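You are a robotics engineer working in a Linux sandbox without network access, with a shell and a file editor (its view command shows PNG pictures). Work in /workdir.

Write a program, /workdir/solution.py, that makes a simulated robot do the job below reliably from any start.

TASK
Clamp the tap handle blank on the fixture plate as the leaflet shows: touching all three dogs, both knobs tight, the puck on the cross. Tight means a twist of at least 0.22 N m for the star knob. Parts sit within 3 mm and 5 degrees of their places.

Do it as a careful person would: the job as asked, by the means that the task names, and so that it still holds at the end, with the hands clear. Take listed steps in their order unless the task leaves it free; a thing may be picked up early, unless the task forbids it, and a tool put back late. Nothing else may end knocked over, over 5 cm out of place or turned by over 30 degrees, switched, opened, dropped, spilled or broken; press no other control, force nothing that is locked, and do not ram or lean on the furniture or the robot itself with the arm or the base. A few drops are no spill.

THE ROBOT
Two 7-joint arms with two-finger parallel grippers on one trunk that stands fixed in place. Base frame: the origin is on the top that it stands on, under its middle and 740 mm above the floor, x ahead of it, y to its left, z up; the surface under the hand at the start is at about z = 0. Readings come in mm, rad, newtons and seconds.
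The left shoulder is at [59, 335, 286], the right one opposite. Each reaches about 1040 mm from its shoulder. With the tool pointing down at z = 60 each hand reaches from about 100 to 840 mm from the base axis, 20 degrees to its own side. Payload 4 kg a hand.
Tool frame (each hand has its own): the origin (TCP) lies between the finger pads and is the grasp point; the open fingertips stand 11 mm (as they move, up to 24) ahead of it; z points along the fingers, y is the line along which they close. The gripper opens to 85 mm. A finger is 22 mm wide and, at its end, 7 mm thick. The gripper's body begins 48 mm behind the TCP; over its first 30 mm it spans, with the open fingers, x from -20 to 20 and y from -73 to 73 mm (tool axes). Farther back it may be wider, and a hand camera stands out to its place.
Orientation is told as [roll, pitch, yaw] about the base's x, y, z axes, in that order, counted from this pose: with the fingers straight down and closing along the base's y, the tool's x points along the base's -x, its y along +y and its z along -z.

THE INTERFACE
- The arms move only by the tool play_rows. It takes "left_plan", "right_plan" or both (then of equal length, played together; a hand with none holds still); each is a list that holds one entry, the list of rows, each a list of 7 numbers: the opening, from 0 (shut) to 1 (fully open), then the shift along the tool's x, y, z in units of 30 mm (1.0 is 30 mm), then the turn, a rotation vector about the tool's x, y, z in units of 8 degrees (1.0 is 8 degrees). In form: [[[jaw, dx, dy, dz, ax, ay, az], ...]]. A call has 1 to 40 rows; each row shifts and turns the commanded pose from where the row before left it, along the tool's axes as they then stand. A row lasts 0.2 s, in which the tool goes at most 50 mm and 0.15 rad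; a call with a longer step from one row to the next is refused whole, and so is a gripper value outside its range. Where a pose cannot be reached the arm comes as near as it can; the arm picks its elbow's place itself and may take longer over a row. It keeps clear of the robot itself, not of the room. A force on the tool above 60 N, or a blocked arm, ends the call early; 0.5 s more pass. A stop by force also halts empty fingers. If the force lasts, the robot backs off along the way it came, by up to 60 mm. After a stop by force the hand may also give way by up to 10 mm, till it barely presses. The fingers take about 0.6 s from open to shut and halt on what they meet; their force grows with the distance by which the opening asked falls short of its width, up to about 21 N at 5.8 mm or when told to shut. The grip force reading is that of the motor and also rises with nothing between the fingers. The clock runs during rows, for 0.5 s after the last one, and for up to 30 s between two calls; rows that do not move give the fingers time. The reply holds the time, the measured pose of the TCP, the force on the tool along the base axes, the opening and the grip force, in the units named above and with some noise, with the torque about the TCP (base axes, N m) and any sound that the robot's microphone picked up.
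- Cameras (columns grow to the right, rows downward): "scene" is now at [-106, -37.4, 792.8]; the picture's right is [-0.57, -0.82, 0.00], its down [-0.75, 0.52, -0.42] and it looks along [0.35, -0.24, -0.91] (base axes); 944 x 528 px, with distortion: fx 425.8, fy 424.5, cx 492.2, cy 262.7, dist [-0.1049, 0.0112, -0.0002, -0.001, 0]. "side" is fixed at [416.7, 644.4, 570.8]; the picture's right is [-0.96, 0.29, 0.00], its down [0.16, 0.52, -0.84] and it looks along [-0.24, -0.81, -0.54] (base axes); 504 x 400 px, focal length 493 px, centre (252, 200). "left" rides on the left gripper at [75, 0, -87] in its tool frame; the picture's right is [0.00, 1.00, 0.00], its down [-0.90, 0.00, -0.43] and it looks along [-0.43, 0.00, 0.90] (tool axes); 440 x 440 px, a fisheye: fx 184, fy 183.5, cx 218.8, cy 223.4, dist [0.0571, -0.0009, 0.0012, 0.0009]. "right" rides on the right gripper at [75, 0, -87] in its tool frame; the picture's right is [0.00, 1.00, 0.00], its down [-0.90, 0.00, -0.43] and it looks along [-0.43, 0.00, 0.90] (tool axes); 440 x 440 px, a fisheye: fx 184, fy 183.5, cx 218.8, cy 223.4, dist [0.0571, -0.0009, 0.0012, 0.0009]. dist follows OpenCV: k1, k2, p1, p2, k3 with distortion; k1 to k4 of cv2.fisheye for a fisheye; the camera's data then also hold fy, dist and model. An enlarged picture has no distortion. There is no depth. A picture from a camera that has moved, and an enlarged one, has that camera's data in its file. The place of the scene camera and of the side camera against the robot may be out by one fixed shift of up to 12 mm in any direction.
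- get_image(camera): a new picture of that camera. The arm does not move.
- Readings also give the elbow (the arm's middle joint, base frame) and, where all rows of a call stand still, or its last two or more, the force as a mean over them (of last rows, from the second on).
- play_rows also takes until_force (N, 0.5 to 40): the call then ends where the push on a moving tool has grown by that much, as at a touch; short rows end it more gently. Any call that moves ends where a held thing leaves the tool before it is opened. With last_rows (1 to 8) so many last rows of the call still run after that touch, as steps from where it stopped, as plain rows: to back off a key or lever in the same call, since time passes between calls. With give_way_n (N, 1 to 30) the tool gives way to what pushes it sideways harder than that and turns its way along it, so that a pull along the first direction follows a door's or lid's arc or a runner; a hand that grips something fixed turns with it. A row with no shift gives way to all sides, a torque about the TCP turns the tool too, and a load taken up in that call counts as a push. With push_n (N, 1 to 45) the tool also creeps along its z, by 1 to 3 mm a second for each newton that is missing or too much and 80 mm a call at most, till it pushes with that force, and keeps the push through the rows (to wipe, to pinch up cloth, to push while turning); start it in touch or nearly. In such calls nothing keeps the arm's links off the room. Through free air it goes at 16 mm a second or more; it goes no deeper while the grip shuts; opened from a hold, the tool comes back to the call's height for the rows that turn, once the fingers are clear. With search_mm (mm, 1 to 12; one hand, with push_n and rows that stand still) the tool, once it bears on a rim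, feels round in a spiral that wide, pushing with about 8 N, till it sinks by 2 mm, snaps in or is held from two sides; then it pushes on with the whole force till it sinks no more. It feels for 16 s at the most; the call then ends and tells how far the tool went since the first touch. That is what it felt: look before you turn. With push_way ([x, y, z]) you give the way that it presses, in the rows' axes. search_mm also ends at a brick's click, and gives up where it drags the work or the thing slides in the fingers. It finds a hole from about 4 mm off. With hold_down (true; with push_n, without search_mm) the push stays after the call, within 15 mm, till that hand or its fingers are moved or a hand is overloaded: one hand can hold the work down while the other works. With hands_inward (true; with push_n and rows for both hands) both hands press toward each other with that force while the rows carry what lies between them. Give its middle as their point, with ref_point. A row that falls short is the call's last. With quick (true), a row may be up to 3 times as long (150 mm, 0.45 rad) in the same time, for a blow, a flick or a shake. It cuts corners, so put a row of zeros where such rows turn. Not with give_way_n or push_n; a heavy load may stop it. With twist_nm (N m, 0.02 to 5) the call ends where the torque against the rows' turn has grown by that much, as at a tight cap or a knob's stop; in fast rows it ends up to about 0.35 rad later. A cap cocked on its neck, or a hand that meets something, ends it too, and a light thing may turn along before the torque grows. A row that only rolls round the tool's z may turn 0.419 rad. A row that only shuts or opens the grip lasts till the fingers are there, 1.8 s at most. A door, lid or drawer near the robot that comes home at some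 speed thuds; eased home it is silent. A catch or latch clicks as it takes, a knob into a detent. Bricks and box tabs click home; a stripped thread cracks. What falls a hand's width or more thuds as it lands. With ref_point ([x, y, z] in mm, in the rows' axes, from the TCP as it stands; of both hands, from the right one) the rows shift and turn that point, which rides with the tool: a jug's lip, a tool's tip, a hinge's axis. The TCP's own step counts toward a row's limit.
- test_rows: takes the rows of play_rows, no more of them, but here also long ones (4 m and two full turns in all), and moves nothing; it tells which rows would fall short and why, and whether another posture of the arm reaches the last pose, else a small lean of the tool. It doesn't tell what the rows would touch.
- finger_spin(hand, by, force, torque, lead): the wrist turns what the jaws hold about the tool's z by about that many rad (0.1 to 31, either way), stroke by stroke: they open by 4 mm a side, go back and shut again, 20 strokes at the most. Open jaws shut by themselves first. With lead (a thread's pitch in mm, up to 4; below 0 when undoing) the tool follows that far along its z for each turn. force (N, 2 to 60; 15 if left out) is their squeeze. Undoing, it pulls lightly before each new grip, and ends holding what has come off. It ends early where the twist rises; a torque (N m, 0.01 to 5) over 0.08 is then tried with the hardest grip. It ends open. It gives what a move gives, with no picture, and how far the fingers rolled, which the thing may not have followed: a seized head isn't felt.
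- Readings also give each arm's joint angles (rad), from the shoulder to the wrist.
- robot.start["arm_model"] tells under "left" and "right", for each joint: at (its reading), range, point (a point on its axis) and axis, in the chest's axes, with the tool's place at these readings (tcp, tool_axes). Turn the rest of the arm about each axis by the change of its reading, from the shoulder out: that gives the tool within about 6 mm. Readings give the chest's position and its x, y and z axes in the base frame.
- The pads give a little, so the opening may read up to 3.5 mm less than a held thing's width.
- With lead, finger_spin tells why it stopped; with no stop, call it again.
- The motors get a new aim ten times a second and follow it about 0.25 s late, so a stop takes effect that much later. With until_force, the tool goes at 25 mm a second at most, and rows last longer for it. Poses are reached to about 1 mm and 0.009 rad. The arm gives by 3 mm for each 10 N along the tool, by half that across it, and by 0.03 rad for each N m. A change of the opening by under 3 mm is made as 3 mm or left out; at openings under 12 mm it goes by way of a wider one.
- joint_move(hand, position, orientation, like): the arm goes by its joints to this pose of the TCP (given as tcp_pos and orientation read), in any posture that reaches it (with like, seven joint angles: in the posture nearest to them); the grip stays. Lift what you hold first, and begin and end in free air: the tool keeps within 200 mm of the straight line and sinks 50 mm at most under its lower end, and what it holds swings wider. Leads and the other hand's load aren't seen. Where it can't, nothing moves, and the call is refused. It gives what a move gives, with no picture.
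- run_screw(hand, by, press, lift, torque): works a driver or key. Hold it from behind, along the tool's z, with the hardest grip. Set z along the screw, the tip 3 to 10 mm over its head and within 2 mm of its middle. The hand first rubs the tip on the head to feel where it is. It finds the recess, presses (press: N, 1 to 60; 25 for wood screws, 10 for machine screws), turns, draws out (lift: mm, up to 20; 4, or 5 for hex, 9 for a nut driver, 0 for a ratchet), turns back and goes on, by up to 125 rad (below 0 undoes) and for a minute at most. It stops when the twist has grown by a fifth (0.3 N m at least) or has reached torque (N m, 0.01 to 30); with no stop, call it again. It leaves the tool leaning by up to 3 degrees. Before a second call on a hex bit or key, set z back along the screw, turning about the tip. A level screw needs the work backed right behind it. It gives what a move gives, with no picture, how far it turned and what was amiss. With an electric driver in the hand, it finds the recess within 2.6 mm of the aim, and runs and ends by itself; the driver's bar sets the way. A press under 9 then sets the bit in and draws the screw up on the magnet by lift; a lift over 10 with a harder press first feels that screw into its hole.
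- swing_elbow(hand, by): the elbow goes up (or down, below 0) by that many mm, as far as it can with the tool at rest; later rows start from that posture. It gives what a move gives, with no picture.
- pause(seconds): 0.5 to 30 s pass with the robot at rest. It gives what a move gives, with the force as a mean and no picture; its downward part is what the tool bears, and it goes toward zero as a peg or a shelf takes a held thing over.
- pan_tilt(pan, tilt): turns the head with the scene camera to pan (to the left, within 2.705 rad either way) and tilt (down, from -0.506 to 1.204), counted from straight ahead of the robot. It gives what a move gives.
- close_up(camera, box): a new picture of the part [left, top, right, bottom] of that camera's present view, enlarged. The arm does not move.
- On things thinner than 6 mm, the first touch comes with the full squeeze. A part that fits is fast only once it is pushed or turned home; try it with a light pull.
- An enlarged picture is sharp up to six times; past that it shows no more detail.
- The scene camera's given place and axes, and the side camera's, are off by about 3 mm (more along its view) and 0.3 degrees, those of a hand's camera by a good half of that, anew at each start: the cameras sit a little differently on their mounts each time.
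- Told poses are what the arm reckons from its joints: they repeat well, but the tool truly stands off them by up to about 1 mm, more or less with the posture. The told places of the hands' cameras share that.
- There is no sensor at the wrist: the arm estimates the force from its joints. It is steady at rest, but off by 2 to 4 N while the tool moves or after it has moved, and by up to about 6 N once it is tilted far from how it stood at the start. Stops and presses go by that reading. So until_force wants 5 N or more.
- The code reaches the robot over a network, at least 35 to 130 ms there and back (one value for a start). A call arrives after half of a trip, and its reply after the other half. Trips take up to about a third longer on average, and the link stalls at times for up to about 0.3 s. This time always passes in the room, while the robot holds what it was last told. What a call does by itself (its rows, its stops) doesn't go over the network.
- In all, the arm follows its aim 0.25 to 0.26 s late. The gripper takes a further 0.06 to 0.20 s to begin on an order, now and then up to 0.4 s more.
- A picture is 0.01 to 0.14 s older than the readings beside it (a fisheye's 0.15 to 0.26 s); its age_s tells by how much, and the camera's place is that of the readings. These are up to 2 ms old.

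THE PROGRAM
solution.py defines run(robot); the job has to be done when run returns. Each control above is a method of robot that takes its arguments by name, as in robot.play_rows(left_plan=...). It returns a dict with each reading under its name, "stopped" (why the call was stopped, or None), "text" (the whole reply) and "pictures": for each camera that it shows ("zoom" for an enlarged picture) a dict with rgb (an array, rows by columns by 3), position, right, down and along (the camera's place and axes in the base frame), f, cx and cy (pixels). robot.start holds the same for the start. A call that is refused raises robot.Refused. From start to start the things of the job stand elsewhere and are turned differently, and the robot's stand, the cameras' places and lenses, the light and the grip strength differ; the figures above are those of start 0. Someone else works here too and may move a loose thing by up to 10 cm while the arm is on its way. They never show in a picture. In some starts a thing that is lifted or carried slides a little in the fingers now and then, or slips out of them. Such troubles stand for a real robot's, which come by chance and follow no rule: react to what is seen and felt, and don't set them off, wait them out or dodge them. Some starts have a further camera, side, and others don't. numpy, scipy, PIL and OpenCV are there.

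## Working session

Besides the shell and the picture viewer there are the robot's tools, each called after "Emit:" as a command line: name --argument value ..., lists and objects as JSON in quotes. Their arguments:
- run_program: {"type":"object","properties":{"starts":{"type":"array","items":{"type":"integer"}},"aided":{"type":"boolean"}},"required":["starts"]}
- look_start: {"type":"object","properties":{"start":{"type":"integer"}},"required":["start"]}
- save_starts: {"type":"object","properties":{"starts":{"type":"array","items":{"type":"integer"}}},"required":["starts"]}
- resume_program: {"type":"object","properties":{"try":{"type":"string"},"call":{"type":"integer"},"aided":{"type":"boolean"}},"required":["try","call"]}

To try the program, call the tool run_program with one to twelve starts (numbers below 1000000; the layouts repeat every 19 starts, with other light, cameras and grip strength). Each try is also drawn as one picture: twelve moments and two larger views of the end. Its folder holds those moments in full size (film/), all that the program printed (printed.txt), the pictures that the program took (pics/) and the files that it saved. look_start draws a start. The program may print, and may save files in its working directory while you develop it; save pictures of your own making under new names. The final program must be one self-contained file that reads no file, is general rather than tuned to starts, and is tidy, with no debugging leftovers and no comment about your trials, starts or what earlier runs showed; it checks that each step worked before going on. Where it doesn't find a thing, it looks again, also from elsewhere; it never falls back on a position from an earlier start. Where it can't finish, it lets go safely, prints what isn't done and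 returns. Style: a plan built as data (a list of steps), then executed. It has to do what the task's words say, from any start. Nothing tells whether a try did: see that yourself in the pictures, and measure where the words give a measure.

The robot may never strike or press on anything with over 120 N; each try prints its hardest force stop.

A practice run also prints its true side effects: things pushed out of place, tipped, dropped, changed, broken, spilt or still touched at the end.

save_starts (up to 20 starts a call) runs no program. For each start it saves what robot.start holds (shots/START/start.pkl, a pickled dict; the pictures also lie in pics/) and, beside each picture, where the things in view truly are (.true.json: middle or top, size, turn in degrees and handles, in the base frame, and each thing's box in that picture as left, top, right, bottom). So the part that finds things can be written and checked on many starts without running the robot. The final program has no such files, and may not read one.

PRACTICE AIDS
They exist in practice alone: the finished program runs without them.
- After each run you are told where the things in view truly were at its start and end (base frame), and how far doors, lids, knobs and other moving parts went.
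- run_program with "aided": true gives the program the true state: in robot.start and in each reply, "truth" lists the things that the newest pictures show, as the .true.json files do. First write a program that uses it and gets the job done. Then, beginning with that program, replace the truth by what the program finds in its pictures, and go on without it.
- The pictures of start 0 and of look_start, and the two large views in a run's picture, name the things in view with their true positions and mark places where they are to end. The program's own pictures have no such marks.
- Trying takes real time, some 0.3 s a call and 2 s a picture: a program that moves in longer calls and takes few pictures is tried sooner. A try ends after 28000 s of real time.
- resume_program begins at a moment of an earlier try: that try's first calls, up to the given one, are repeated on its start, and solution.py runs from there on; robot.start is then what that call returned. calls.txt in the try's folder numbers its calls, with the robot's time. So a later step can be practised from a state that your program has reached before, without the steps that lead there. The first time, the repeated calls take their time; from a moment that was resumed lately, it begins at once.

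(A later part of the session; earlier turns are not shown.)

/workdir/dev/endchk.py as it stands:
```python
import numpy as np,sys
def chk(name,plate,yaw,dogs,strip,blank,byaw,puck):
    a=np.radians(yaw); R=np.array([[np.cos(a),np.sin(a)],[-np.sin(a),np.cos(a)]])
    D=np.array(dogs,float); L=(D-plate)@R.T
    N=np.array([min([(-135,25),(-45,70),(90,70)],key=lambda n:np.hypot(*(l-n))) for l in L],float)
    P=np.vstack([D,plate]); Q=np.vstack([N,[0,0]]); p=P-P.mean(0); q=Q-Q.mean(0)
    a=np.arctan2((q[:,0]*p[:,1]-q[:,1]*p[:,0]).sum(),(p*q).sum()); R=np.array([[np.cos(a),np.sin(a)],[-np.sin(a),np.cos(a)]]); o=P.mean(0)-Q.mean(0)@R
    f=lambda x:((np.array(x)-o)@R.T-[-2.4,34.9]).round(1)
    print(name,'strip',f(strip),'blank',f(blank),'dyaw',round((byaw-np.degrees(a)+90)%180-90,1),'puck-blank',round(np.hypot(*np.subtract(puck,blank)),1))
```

Emit:
run_program --starts '[220,221,222,223,224,225,226,227,228,229]'

```text
start 220: the program ran to its end; ended at 985 s after 580 calls; force stops 0; side effects: none; picture: runs/064_start220/film.png
truly, at the start (base frame, mm): fixture plate middle [270.0, -150.0, 35.0], turned -90.0 degrees; brass stop dog middle [288.0, 42.0, 18.0], turned -178.0 degrees; brass stop dog middle [244.0, 174.0, 27.0], turned 101.0 degrees; brass stop dog middle [224.0, 256.0, 18.0], turned 56.0 degrees; fiberboard spoil strip middle [295.0, -551.0, 26.0], turned -4.0 degrees; walnut tap handle blank middle [301.0, -464.0, 34.0], turned -4.0 degrees; touch-off puck middle [390.0, 121.0, 20.0], turned -55.0 degrees; heel post middle [249.0, 36.0, 14.0], turned 17.0 degrees; clamp bar middle [246.0, -382.0, 28.0], turned -94.0 degrees; heel post middle [166.0, 241.0, 23.0], turned 53.0 degrees; clamp bar middle [366.0,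 -390.0, 28.0], turned -94.0 degrees; star knob middle [353.0, 219.0, 24.0], turned -97.0 degrees; star knob middle [378.0, 40.0, 18.0], turned -91.0 degrees; fixture leaflet middle [567.0, -93.0, 133.0], turned -94.0 degrees; pin board middle [290.0, 150.0, 14.0], turned -90.0 degrees
truly, at the end (base frame, mm): fixture plate middle [270.0, -150.0, 35.0], turned -90.0 degrees; brass stop dog middle [296.0, -15.0, 22.0], turned 168.0 degrees; brass stop dog middle [341.0, -240.0, 22.0], turned 49.0 degrees; brass stop dog middle [341.0, -105.0, 22.0], turned -23.0 degrees; fiberboard spoil strip middle [305.0, -148.0, 22.0], turned 90.0 degrees; walnut tap handle blank middle [305.0, -148.0, 38.0], turned 90.0 degrees; touch-off puck middle [306.0, -148.0, 58.0], turned -109.0 degrees; heel post middle [205.0, -240.0, 27.0], turned -35.0 degrees; clamp bar middle [246.0, -241.0, 56.0], turned -90.0 degrees; heel post middle [205.0, -60.0, 27.0], turned 104.0 degrees; clamp bar middle [246.0, -61.0, 56.0], turned -90.0 degrees; star knob middle [251.0, -60.0, 73.0], turned -143.0 degrees; star knob middle [250.0, -240.0, 73.0], turned -71.0 degrees; folded green t-shirt middle [143.0, 666.0, 29.0], turned -89.0 degrees; blue towel middle [172.0, -747.0, 24.0], its own corners [[168.0, -692.0, 1.0], [44.0, -725.0, 15.0], [167.0, -795.0, 48.0], [299.0, -660.0, 1.0]], 22% lying open; folded green t-shirt middle [160.0, 671.0, 9.0], turned -91.0 degrees
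The blank is clamped.

start 221: the program ran to its end; ended at 1124 s after 668 calls; force stops 0; side effects: none; picture: runs/064_start221/film.png
truly, at the start (base frame, mm): fixture plate middle [252.0, -29.0, 35.0], turned -166.0 degrees; brass stop dog middle [168.0, 268.0, 18.0], turned 111.0 degrees; brass stop dog middle [321.0, 200.0, 30.0], turned 86.0 degrees; brass stop dog middle [349.0, 157.0, 30.0], turned -46.0 degrees; fiberboard spoil strip middle [339.0, -488.0, 26.0], turned 0.0 degrees; walnut tap handle blank middle [339.0, -401.0, 34.0], turned 0.0 degrees; touch-off puck middle [307.0, 360.0, 15.0], turned 132.0 degrees; heel post middle [288.0, 106.0, 11.0], turned 15.0 degrees; clamp bar middle [279.0, -323.0, 28.0], turned -90.0 degrees; heel post middle [203.0, 347.0, 35.0], turned 79.0 degrees; clamp bar middle [399.0, -322.0, 28.0], turned -90.0 degrees; star knob middle [396.0, 328.0, 24.0], turned -6.0 degrees; star knob middle [373.0, 222.0, 24.0], turned 162.0 degrees; fixture leaflet middle [573.0, -2.0, 133.0], turned -92.0 degrees; green t-shirt middle [548.0, 728.0, 48.0], its own corners (two of the hem, then the upper outer ends) [[642.0, 736.0, 7.0], [537.0, 708.0, 6.0], [629.0, 857.0, 16.0], [617.0, 668.0, 5.0]], the middle of its top edge [438.0, 760.0, 9.0], 12% lying open; pin board middle [290.0, 250.0, 14.0], turned -90.0 degrees
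truly, at the end (base frame, mm): fixture plate middle [252.0, -29.0, 35.0], turned -166.0 degrees; brass stop dog middle [182.0, -119.0, 22.0], turned 49.0 degrees; brass stop dog middle [390.0, -20.0, 22.0], turned 70.0 degrees; brass stop dog middle [313.0, -86.0, 22.0], turned -121.0 degrees; fiberboard spoil strip middle [263.0, -62.0, 22.0], turned 14.0 degrees; walnut tap handle blank middle [263.0, -62.0, 38.0], turned 14.0 degrees; touch-off puck middle [263.0, -63.0, 58.0], turned -173.0 degrees; heel post middle [149.0, 13.0, 27.0], turned -123.0 degrees; clamp bar middle [334.0, 18.0, 56.0], turned -165.0 degrees; heel post middle [324.0, 56.0, 27.0], turned 105.0 degrees; clamp bar middle [159.0, -28.0, 56.0], turned -166.0 degrees; star knob middle [160.0, -31.0, 73.0], turned -81.0 degrees; star knob middle [335.0, 12.0, 73.0], turned -141.0 degrees; blue towel middle [172.0, -647.0, 24.0], its own corners [[167.0, -592.0, 1.0], [44.0, -625.0, 15.0], [166.0, -695.0, 48.0], [298.0, -560.0, 1.0]], 22% lying open; folded green t-shirt middle [144.0, 766.0, 29.0], turned -89.0 degrees; folded green t-shirt middle [161.0, 771.0, 9.0], turned -91.0 degrees
Trouble with "put the dog at (90, 70)": the dog slipped out of the fingers
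Trouble with "put the dog at (90, 70)": the dog slipped out of the fingers
The blank is clamped.

start 222: the program ran to its end; ended at 900 s after 534 calls; force stops 0; side effects: none; picture: runs/064_start222/film.png
truly, at the start (base frame, mm): fixture plate middle [270.0, -200.0, 35.0], turned -90.0 degrees; brass stop dog middle [157.0, 140.0, 18.0], turned 70.0 degrees; brass stop dog middle [231.0, 178.0, 30.0], turned 99.0 degrees; brass stop dog middle [264.0, 23.0, 30.0], turned 170.0 degrees; fiberboard spoil strip middle [304.0, -608.0, 26.0], turned 0.0 degrees; walnut tap handle blank middle [304.0, -521.0, 34.0], turned 0.0 degrees; touch-off puck middle [366.0, 5.0, 20.0], turned 170.0 degrees; heel post middle [234.0, 132.0, 31.0], turned -15.0 degrees; clamp bar middle [245.0, -443.0, 28.0], turned -90.0 degrees; heel post middle [188.0, 192.0, 23.0], turned -33.0 degrees; clamp bar middle [365.0, -443.0, 28.0], turned -90.0 degrees; star knob middle [382.0, 189.0, 24.0], turned 180.0 degrees; star knob middle [357.0, 66.0, 24.0], turned 94.0 degrees; fixture leaflet middle [553.0, -98.0, 133.0], turned -92.0 degrees; pin board middle [285.0, 92.0, 14.0], turned -86.0 degrees
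truly, at the end (base frame, mm): fixture plate middle [270.0, -200.0, 35.0], turned -90.0 degrees; brass stop dog middle [341.0, -290.0, 22.0], turned 55.0 degrees; brass stop dog middle [340.0, -155.0, 22.0], turned -5.0 degrees; brass stop dog middle [295.0, -64.0, 22.0], turned -167.0 degrees; fiberboard spoil strip middle [305.0, -197.0, 22.0], turned 90.0 degrees; walnut tap handle blank middle [305.0, -197.0, 38.0], turned 90.0 degrees; touch-off puck middle [304.0, -197.0, 58.0], turned -135.0 degrees; heel post middle [205.0, -290.0, 27.0], turned -16.0 degrees; clamp bar middle [246.0, -110.0, 56.0], turned -89.0 degrees; heel post middle [205.0, -110.0, 27.0], turned 43.0 degrees; clamp bar middle [247.0, -289.0, 56.0], turned -90.0 degrees; star knob middle [250.0, -290.0, 73.0], turned 106.0 degrees; star knob middle [250.0, -110.0, 73.0], turned 106.0 degrees; folded green t-shirt middle [143.0, 616.0, 29.0], turned -89.0 degrees; folded green t-shirt middle [160.0, 621.0, 9.0], turned -91.0 degrees; stock board middle [304.0, -523.0, 11.0], turned -90.0 degrees
The blank is clamped.

start 223: the program ran to its end; ended at 1086 s after 659 calls; force stops 0; side effects: none; picture: runs/064_start223/film.png
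truly, at the start (base frame, mm): fixture plate middle [268.0, -79.0, 35.0], turned 164.0 degrees; brass stop dog middle [184.0, 353.0, 30.0], turned 92.0 degrees; brass stop dog middle [243.0, 290.0, 27.0], turned -20.0 degrees; brass stop dog middle [133.0, 228.0, 8.0], turned -96.0 degrees; fiberboard spoil strip middle [303.0, -452.0, 26.0], turned 8.0 degrees; walnut tap handle blank middle [291.0, -366.0, 34.0], turned 8.0 degrees; touch-off puck middle [279.0, 140.0, 16.0], turned -82.0 degrees; heel post middle [455.0, 248.0, 11.0], turned 85.0 degrees; clamp bar middle [221.0, -297.0, 28.0], turned -82.0 degrees; heel post middle [138.0, 209.0, 11.0], turned 85.0 degrees; clamp bar middle [340.0, -281.0, 28.0], turned -82.0 degrees; star knob middle [392.0, 321.0, 24.0], turned -12.0 degrees; star knob middle [358.0, 189.0, 24.0], turned -145.0 degrees; fixture leaflet middle [570.0, -15.0, 133.0], turned -90.0 degrees; green t-shirt middle [548.0, 728.0, 48.0], its own corners (two of the hem, then the upper outer ends) [[642.0, 736.0, 7.0], [537.0, 708.0, 6.0], [629.0, 857.0, 16.0], [617.0, 668.0, 5.0]], the middle of its top edge [438.0, 760.0, 9.0], 12% lying open; shirt tub middle [540.0, 750.0, 43.0], turned -90.0 degrees
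truly, at the end (base frame, mm): fixture plate middle [268.0, -77.0, 35.0], turned 164.0 degrees; brass stop dog middle [392.0, -139.0, 22.0], turned 60.0 degrees; brass stop dog middle [292.0, -157.0, 22.0], turned 80.0 degrees; brass stop dog middle [162.0, -120.0, 22.0], turned -162.0 degrees; fiberboard spoil strip middle [261.0, -112.0, 22.0], turned -16.0 degrees; walnut tap handle blank middle [261.0, -111.0, 38.0], turned -16.0 degrees; touch-off puck middle [261.0, -112.0, 58.0], turned -140.0 degrees; heel post middle [373.0, -40.0, 27.0], turned 68.0 degrees; clamp bar middle [361.0, -78.0, 56.0], turned 164.0 degrees; heel post middle [200.0, 10.0, 27.0], turned 175.0 degrees; clamp bar middle [189.0, -30.0, 56.0], turned 163.0 degrees; star knob middle [360.0, -83.0, 73.0], turned -47.0 degrees; star knob middle [187.0, -33.0, 73.0], turned -117.0 degrees; blue towel middle [172.0, -647.0, 24.0], its own corners [[167.0, -592.0, 1.0], [44.0, -625.0, 15.0], [166.0, -695.0, 48.0], [298.0, -560.0, 1.0]], 22% lying open; folded green t-shirt middle [144.0, 766.0, 29.0], turned -89.0 degrees; folded green t-shirt middle [161.0, 771.0, 9.0], turned -91.0 degrees
Trouble with "put the strip at (-2.4, 34.9)": there is no way to take the strip
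The blank is clamped.

start 224: the program ran to its end; ended at 1273 s after 792 calls; force stops 0; side effects: none; picture: runs/064_start224/film.png
truly, at the start (base frame, mm): fixture plate middle [220.0, -200.0, 35.0], turned -90.0 degrees; brass stop dog middle [264.0, 188.0, 30.0], turned 13.0 degrees; brass stop dog middle [116.0, 31.0, 18.0], turned -74.0 degrees; brass stop dog middle [217.0, 4.0, 30.0], turned -101.0 degrees; fiberboard spoil strip middle [238.0, -623.0, 26.0], turned -7.0 degrees; walnut tap handle blank middle [248.0, -537.0, 34.0], turned -7.0 degrees; touch-off puck middle [257.0, 20.0, 20.0], turned 8.0 degrees; heel post middle [210.0, 211.0, 15.0], turned -11.0 degrees; clamp bar middle [198.0, -452.0, 28.0], turned -97.0 degrees; heel post middle [166.0, 196.0, 35.0], turned 107.0 degrees; clamp bar middle [318.0, -466.0, 28.0], turned -97.0 degrees; star knob middle [326.0, 212.0, 12.0], turned -126.0 degrees; star knob middle [337.0, 73.0, 24.0], turned 150.0 degrees; fixture leaflet middle [518.0, -145.0, 133.0], turned -93.0 degrees; pin board middle [240.0, 100.0, 14.0], turned -90.0 degrees; stock board middle [248.0, -538.0, 11.0], turned -97.0 degrees
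truly, at the end (base frame, mm): fixture plate middle [221.0, -200.0, 35.0], turned -90.0 degrees; brass stop dog middle [291.0, -155.0, 22.0], turned 45.0 degrees; brass stop dog middle [291.0, -290.0, 22.0], turned -76.0 degrees; brass stop dog middle [245.0, -65.0, 22.0], turned -103.0 degrees; fiberboard spoil strip middle [256.0, -198.0, 22.0], turned 90.0 degrees; walnut tap handle blank middle [255.0, -198.0, 38.0], turned 90.0 degrees; touch-off puck middle [256.0, -197.0, 58.0], turned -12.0 degrees; heel post middle [156.0, -290.0, 27.0], turned 140.0 degrees; clamp bar middle [196.0, -290.0, 56.0], turned -90.0 degrees; heel post middle [156.0, -111.0, 27.0], turned -18.0 degrees; clamp bar middle [196.0, -111.0, 56.0], turned -90.0 degrees; star knob middle [201.0, -290.0, 73.0], turned -132.0 degrees; star knob middle [201.0, -110.0, 73.0], turned -124.0 degrees; folded green t-shirt middle [94.0, 616.0, 29.0], turned -89.0 degrees; stock board middle [248.0, -539.0, 11.0], turned -97.0 degrees; folded green t-shirt middle [111.0, 621.0, 9.0], turned -91.0 degrees
Trouble with "put the post at (90, -65)": something has moved at the post
Trouble with "put the post at (90, -65)": the left hand did not arrive (it fell short)
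Trouble with "put the knob at (-90, -20)": the right hand did not arrive (stopped in row 5 (right hand): the held thing left the tool; the commanded pose is now the measured one)
Trouble with "put the knob at (-90, -20)": the knob slipped out of the fingers
Trouble with "put the knob at (-90, -20)": the fingers closed to 0 mm, not on the knob
The blank is clamped.

start 225: the program ran to its end; ended at 933 s after 555 calls; force stops 0; side effects: none; picture: runs/064_start225/film.png
truly, at the start (base frame, mm): fixture plate middle [220.0, -200.0, 35.0], turned -90.0 degrees; brass stop dog middle [287.0, 19.0, 30.0], turned -143.0 degrees; brass stop dog middle [193.0, -8.0, 18.0], turned 140.0 degrees; brass stop dog middle [211.0, 26.0, 30.0], turned 59.0 degrees; fiberboard spoil strip middle [260.0, -605.0, 26.0], turned 0.0 degrees; walnut tap handle blank middle [260.0, -518.0, 34.0], turned 0.0 degrees; touch-off puck middle [352.0, 7.0, 16.0], turned 43.0 degrees; heel post middle [179.0, 91.0, 35.0], turned -139.0 degrees; clamp bar middle [201.0, -440.0, 28.0], turned -90.0 degrees; heel post middle [291.0, 163.0, 35.0], turned 172.0 degrees; clamp bar middle [321.0, -440.0, 28.0], turned -90.0 degrees; star knob middle [260.0, 103.0, 24.0], turned 178.0 degrees; star knob middle [351.0, 95.0, 12.0], turned -174.0 degrees; fixture leaflet middle [502.0, -161.0, 133.0], turned -94.0 degrees; pin board middle [225.0, 100.0, 14.0], turned -88.0 degrees; stock board middle [260.0, -520.0, 11.0], turned -90.0 degrees
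truly, at the end (base frame, mm): fixture plate middle [220.0, -200.0, 35.0], turned -90.0 degrees; brass stop dog middle [245.0, -64.0, 22.0], turned -146.0 degrees; brass stop dog middle [290.0, -290.0, 22.0], turned 160.0 degrees; brass stop dog middle [290.0, -155.0, 22.0], turned 34.0 degrees; fiberboard spoil strip middle [255.0, -197.0, 22.0], turned 90.0 degrees; walnut tap handle blank middle [255.0, -197.0, 38.0], turned 90.0 degrees; touch-off puck middle [255.0, -198.0, 58.0], turned -72.0 degrees; heel post middle [155.0, -289.0, 27.0], turned -107.0 degrees; clamp bar middle [196.0, -289.0, 56.0], turned -90.0 degrees; heel post middle [155.0, -110.0, 27.0], turned -99.0 degrees; clamp bar middle [196.0, -110.0, 56.0], turned -90.0 degrees; star knob middle [200.0, -110.0, 73.0], turned -72.0 degrees; star knob middle [200.0, -290.0, 73.0], turned -129.0 degrees; folded green t-shirt middle [93.0, 616.0, 29.0], turned -89.0 degrees; stock board middle [260.0, -520.0, 11.0], turned -90.0 degrees; folded green t-shirt middle [110.0, 621.0, 9.0], turned -91.0 degrees
Trouble with "put the post at (90, -65)": the left hand did not arrive (it fell short)
The blank is clamped.

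start 226: the program ran to its end; ended at 1347 s after 798 calls; force stops 0; side effects: none; picture: runs/064_start226/film.png
truly, at the start (base frame, mm): fixture plate middle [184.0, -91.0, 35.0], turned -90.0 degrees; brass stop dog middle [194.0, 83.0, 22.0], turned 156.0 degrees; brass stop dog middle [343.0, 111.0, 30.0], turned -63.0 degrees; brass stop dog middle [264.0, 180.0, 30.0], turned 32.0 degrees; fiberboard spoil strip middle [311.0, -540.0, 26.0], turned 0.0 degrees; walnut tap handle blank middle [310.0, -453.0, 34.0], turned 0.0 degrees; touch-off puck middle [220.0, 147.0, 20.0], turned 12.0 degrees; heel post middle [278.0, 244.0, 35.0], turned -58.0 degrees; clamp bar middle [250.0, -375.0, 28.0], turned -90.0 degrees; heel post middle [94.0, 140.0, 11.0], turned 91.0 degrees; clamp bar middle [370.0, -375.0, 28.0], turned -90.0 degrees; star knob middle [349.0, 231.0, 24.0], turned 94.0 degrees; star knob middle [317.0, 162.0, 24.0], turned 92.0 degrees; fixture leaflet middle [495.0, -67.0, 133.0], turned -91.0 degrees; pin board middle [246.0, 189.0, 14.0], turned -88.0 degrees
truly, at the end (base frame, mm): fixture plate middle [186.0, -90.0, 35.0], turned -90.0 degrees; brass stop dog middle [256.0, -181.0, 22.0], turned 139.0 degrees; brass stop dog middle [256.0, -45.0, 22.0], turned -22.0 degrees; brass stop dog middle [211.0, 45.0, 22.0], turned 56.0 degrees; fiberboard spoil strip middle [220.0, -88.0, 22.0], turned 90.0 degrees; walnut tap handle blank middle [220.0, -88.0, 38.0], turned 90.0 degrees; touch-off puck middle [220.0, -87.0, 58.0], turned -38.0 degrees; heel post middle [121.0, 0.0, 27.0], turned -44.0 degrees; clamp bar middle [162.0, -179.0, 56.0], turned -90.0 degrees; heel post middle [120.0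, -180.0, 27.0], turned 56.0 degrees; clamp bar middle [162.0, 1.0, 56.0], turned -90.0 degrees; star knob middle [166.0, -180.0, 73.0], turned -138.0 degrees; star knob middle [166.0, 0.0, 73.0], turned 147.0 degrees; blue towel middle [122.0, -697.0, 24.0], its own corners [[118.0, -642.0, 1.0], [-6.0, -675.0, 15.0], [117.0, -745.0, 48.0], [249.0, -610.0, 1.0]], 22% lying open; folded green t-shirt middle [93.0, 716.0, 29.0], turned -89.0 degrees; folded green t-shirt middle [110.0, 721.0, 9.0], turned -91.0 degrees
Trouble with "put the dog at (-135, 25)": the dog slipped out of the fingers
Trouble with "put the dog at (90, 70)": the dog slipped out of the fingers
Trouble with "put the dog at (90, 70)": the dog slipped out of the fingers
Trouble with "put the dog at (90, 70)": the dog slipped out of the fingers
Trouble with "put the knob at (90, -20)": the knob slipped out of the fingers
The blank is clamped.

start 227: the program ran to its end; ended at 1037 s after 617 calls; force stops 0; side effects: none; picture: runs/064_start227/film.png
truly, at the start (base frame, mm): fixture plate middle [270.0, -100.0, 35.0], turned -90.0 degrees; brass stop dog middle [169.0, 242.0, 18.0], turned 7.0 degrees; brass stop dog middle [160.0, 174.0, 13.0], turned 102.0 degrees; brass stop dog middle [246.0, 192.0, 30.0], turned -72.0 degrees; fiberboard spoil strip middle [289.0, -501.0, 26.0], turned -1.0 degrees; walnut tap handle blank middle [291.0, -414.0, 34.0], turned -1.0 degrees; touch-off puck middle [278.0, 74.0, 14.0], turned -12.0 degrees; heel post middle [200.0, 296.0, 35.0], turned -66.0 degrees; clamp bar middle [232.0, -336.0, 28.0], turned -91.0 degrees; heel post middle [333.0, 121.0, 35.0], turned -146.0 degrees; clamp bar middle [352.0, -337.0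, 28.0], turned -91.0 degrees; star knob middle [418.0, 115.0, 12.0], turned 66.0 degrees; star knob middle [321.0, 177.0, 24.0], turned -90.0 degrees; fixture leaflet middle [568.0, -43.0, 133.0], turned -88.0 degrees; pin board middle [290.0, 200.0, 14.0], turned -90.0 degrees; green t-shirt middle [548.0, 678.0, 48.0], its own corners (two of the hem, then the upper outer ends) [[642.0, 686.0, 7.0], [537.0, 659.0, 6.0], [628.0, 807.0, 16.0], [617.0, 618.0, 5.0]], the middle of its top edge [437.0, 710.0, 9.0], 12% lying open
truly, at the end (base frame, mm): fixture plate middle [270.0, -100.0, 35.0], turned -90.0 degrees; brass stop dog middle [340.0, -55.0, 22.0], turned 22.0 degrees; brass stop dog middle [340.0, -190.0, 22.0], turned -168.0 degrees; brass stop dog middle [295.0, 36.0, 22.0], turned -146.0 degrees; fiberboard spoil strip middle [305.0, -97.0, 22.0], turned 90.0 degrees; walnut tap handle blank middle [305.0, -97.0, 38.0], turned 90.0 degrees; touch-off puck middle [304.0, -98.0, 58.0], turned -10.0 degrees; heel post middle [205.0, -189.0, 27.0], turned -2.0 degrees; clamp bar middle [246.0, -189.0, 56.0], turned -90.0 degrees; heel post middle [205.0, -10.0, 27.0], turned -85.0 degrees; clamp bar middle [246.0, -9.0, 56.0], turned -90.0 degrees; star knob middle [250.0, -190.0, 73.0], turned 48.0 degrees; star knob middle [250.0, -10.0, 73.0], turned -2.0 degrees; blue towel middle [172.0, -697.0, 24.0], its own corners [[168.0, -642.0, 1.0], [44.0, -675.0, 15.0], [167.0, -745.0, 48.0], [299.0, -610.0, 1.0]], 22% lying open; folded green t-shirt middle [143.0, 716.0, 29.0], turned -89.0 degrees; folded green t-shirt middle [160.0, 721.0, 9.0], turned -91.0 degrees
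Trouble with "put the dog at (90, 70)": something has moved at the dog
The blank is clamped.

start 228: the program ran to its end; ended at 910 s after 570 calls; force stops 0; side effects: none; picture: runs/064_start228/film.png
truly, at the start (base frame, mm): fixture plate middle [247.0, -143.0, 35.0], turned 168.0 degrees; brass stop dog middle [181.0, 112.0, 30.0], turned 21.0 degrees; brass stop dog middle [401.0, 197.0, 30.0], turned 150.0 degrees; brass stop dog middle [271.0, 208.0, 18.0], turned -171.0 degrees; fiberboard spoil strip middle [300.0, -611.0, 26.0], turned -1.0 degrees; walnut tap handle blank middle [302.0, -524.0, 34.0], turned -1.0 degrees; touch-off puck middle [271.0, 13.0, 20.0], turned -90.0 degrees; heel post middle [177.0, 6.0, 35.0], turned -9.0 degrees; clamp bar middle [244.0, -444.0, 28.0], turned -91.0 degrees; heel post middle [320.0, 164.0, 23.0], turned 40.0 degrees; clamp bar middle [364.0, -447.0, 28.0], turned -91.0 degrees; star knob middle [333.0, 109.0, 24.0], turned -9.0 degrees; star knob middle [329.0, 33.0, 24.0], turned -134.0 degrees; fixture leaflet middle [558.0, -214.0, 133.0], turned -91.0 degrees; pin board middle [290.0, 100.0, 14.0], turned -90.0 degrees; green t-shirt middle [548.0, 578.0, 48.0], its own corners (two of the hem, then the upper outer ends) [[642.0, 586.0, 7.0], [537.0, 559.0, 6.0], [628.0, 707.0, 16.0], [617.0, 518.0, 5.0]], the middle of its top edge [437.0, 610.0, 9.0], 12% lying open
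truly, at the end (base frame, mm): fixture plate middle [247.0, -143.0, 35.0], turned 168.0 degrees; brass stop dog middle [145.0, -193.0, 22.0], turned 79.0 degrees; brass stop dog middle [375.0, -195.0, 22.0], turned -158.0 degrees; brass stop dog middle [277.0, -221.0, 22.0], turned -99.0 degrees; fiberboard spoil strip middle [243.0, -177.0, 22.0], turned -12.0 degrees; walnut tap handle blank middle [243.0, -177.0, 38.0], turned -12.0 degrees; touch-off puck middle [243.0, -177.0, 58.0], turned -92.0 degrees; heel post middle [349.0, -97.0, 27.0], turned 5.0 degrees; clamp bar middle [165.0, -101.0, 56.0], turned 168.0 degrees; heel post middle [173.0, -61.0, 27.0], turned -8.0 degrees; clamp bar middle [340.0, -138.0, 56.0], turned 168.0 degrees; star knob middle [163.0, -105.0, 73.0], turned -56.0 degrees; star knob middle [340.0, -142.0, 73.0], turned -116.0 degrees; folded green t-shirt middle [143.0, 616.0, 29.0], turned -89.0 degrees; folded green t-shirt middle [160.0, 621.0, 9.0], turned -91.0 degrees; stock board middle [302.0, -526.0, 11.0], turned -91.0 degrees
Trouble with "put the post at (-90, -65)": the right hand did not arrive (it fell short)
The blank is clamped.

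start 229: the program ran to its end; ended at 1016 s after 604 calls; force stops 0; side effects: none; picture: runs/064_start229/film.png
truly, at the start (base frame, mm): fixture plate middle [220.0, -100.0, 35.0], turned -90.0 degrees; brass stop dog middle [207.0, 187.0, 30.0], turned -170.0 degrees; brass stop dog middle [319.0, 103.0, 18.0], turned -36.0 degrees; brass stop dog middle [133.0, 220.0, 30.0], turned 78.0 degrees; fiberboard spoil strip middle [291.0, -547.0, 26.0], turned 1.0 degrees; walnut tap handle blank middle [290.0, -460.0, 34.0], turned 1.0 degrees; touch-off puck middle [282.0, 100.0, 14.0], turned -95.0 degrees; heel post middle [170.0, 323.0, 15.0], turned 39.0 degrees; clamp bar middle [230.0, -382.0, 28.0], turned -89.0 degrees; heel post middle [295.0, 229.0, 23.0], turned -94.0 degrees; clamp bar middle [350.0, -381.0, 28.0], turned -89.0 degrees; star knob middle [346.0, 173.0, 24.0], turned 70.0 degrees; star knob middle [279.0, 173.0, 24.0], turned -151.0 degrees; fixture leaflet middle [511.0, -91.0, 133.0], turned -86.0 degrees; green t-shirt middle [498.0, 678.0, 48.0], its own corners (two of the hem, then the upper outer ends) [[592.0, 686.0, 7.0], [487.0, 658.0, 6.0], [579.0, 807.0, 16.0], [567.0, 618.0, 5.0]], the middle of its top edge [388.0, 710.0, 9.0], 12% lying open; pin board middle [245.0, 212.0, 14.0], turned -90.0 degrees
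truly, at the end (base frame, mm): fixture plate middle [221.0, -100.0, 35.0], turned -90.0 degrees; brass stop dog middle [291.0, -55.0, 22.0], turned -102.0 degrees; brass stop dog middle [247.0, 36.0, 22.0], turned -57.0 degrees; brass stop dog middle [291.0, -190.0, 22.0], turned 66.0 degrees; fiberboard spoil strip middle [256.0, -97.0, 22.0], turned 90.0 degrees; walnut tap handle blank middle [255.0, -97.0, 38.0], turned 90.0 degrees; touch-off puck middle [256.0, -97.0, 58.0], turned -95.0 degrees; heel post middle [156.0, -189.0, 27.0], turned -34.0 degrees; clamp bar middle [196.0, -190.0, 56.0], turned -91.0 degrees; heel post middle [156.0, -10.0, 27.0], turned 75.0 degrees; clamp bar middle [197.0, -9.0, 56.0], turned -90.0 degrees; star knob middle [200.0, -189.0, 73.0], turned 38.0 degrees; star knob middle [201.0, -9.0, 73.0], turned -78.0 degrees; blue towel middle [122.0, -697.0, 24.0], its own corners [[117.0, -642.0, 1.0], [-6.0, -675.0, 15.0], [116.0, -745.0, 48.0], [248.0, -610.0, 1.0]], 22% lying open; folded green t-shirt middle [94.0, 716.0, 29.0], turned -89.0 degrees; folded green t-shirt middle [111.0, 721.0, 9.0], turned -91.0 degrees
Trouble with "put the post at (90, -65)": something has moved at the post
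The blank is clamped.
```

```bash
cd /workdir/dev; python - <<'E'
from endchk import chk
chk(220,(270,-150),-90,[(296,-15),(341,-240),(341,-105)],(305,-148),(305,-148),90,(306,-148))
chk(221,(252,-29),-166,[(182,-119),(390,-20),(313,-86)],(263,-62),(263,-62),14,(263,-63))
chk(222,(270,-200),-90,[(341,-290),(340,-155),(295,-64)],(305,-197),(305,-197),90,(304,-197))
chk(223,(268,-77),164,[(392,-139),(292,-157),(162,-120)],(261,-112),(261,-111),-16,(261,-112))
chk(224,(221,-200),-90,[(291,-155),(291,-290),(245,-65)],(256,-198),(255,-198),90,(256,-197))
chk(225,(220,-200),-90,[(245,-64),(290,-290),(290,-155)],(255,-197),(255,-197),90,(255,-198))
chk(226,(186,-90),-90,[(256,-181),(256,-45),(211,45)],(220,-88),(220,-88),90,(220,-87))
chk(227,(270,-100),-90,[(340,-55),(340,-190),(295,36)],(305,-97),(305,-97),90,(304,-98))
chk(228,(247,-143),168,[(145,-193),(375,-195),(277,-221)],(243,-177),(243,-177),-12,(243,-177))
chk(229,(221,-100),-90,[(291,-55),(247,36),(291,-190)],(256,-97),(255,-97),90,(256,-97))
E
ls /workdir/runs/064_start226 /workdir/runs/064_start226/film; tail -5 /workdir/runs/064_start226/calls.txt | cut -c1-250
```

```text
220 strip [ 0.4 -0.6] blank [ 0.4 -0.6] dyaw 0.0 puck-blank 1.0
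221 strip [ 0.1 -0.3] blank [ 0.1 -0.3] dyaw -0.2 puck-blank 1.0
222 strip [-0.4 -0.2] blank [-0.4 -0.2] dyaw -0.2 puck-blank 1.0
223 strip [-0.2  0.4] blank [ 0.1 -0.6] dyaw 0.0 puck-blank 1.0
224 strip [0.4 0.3] blank [ 0.4 -0.7] dyaw -0.2 puck-blank 1.4
225 strip [-0.3  0.1] blank [-0.3  0.1] dyaw 0.0 puck-blank 1.0
226 strip [ 0.2 -0.9] blank [ 0.2 -0.9] dyaw 0.1 puck-blank 1.0
227 strip [-0.3  0.1] blank [-0.3  0.1] dyaw 0.0 puck-blank 1.4
228 strip [-0.2 -0.7] blank [-0.2 -0.7] dyaw -0.2 puck-blank 0.0
229 strip [-0.3 -0.1] blank [-0.3 -1.1] dyaw 0.2 puck-blank 1.0
/workdir/runs/064_start226:
calls.txt
film
film.png
pics
printed.txt
solution.py

/workdir/runs/064_start226/film:
00_0s.png
01_42s.png
02_94s.png
03_135s.png
04_218s.png
05_328s.png
06_510s.png
07_710s.png
08_873s.png
09_1027s.png
10_1272s.png
11_1347s.png
794 1346.0 s close_up
795 1346.2 s close_up
796 1346.3 s close_up
797 1346.4 s close_up
798 1346.5 s close_up
```

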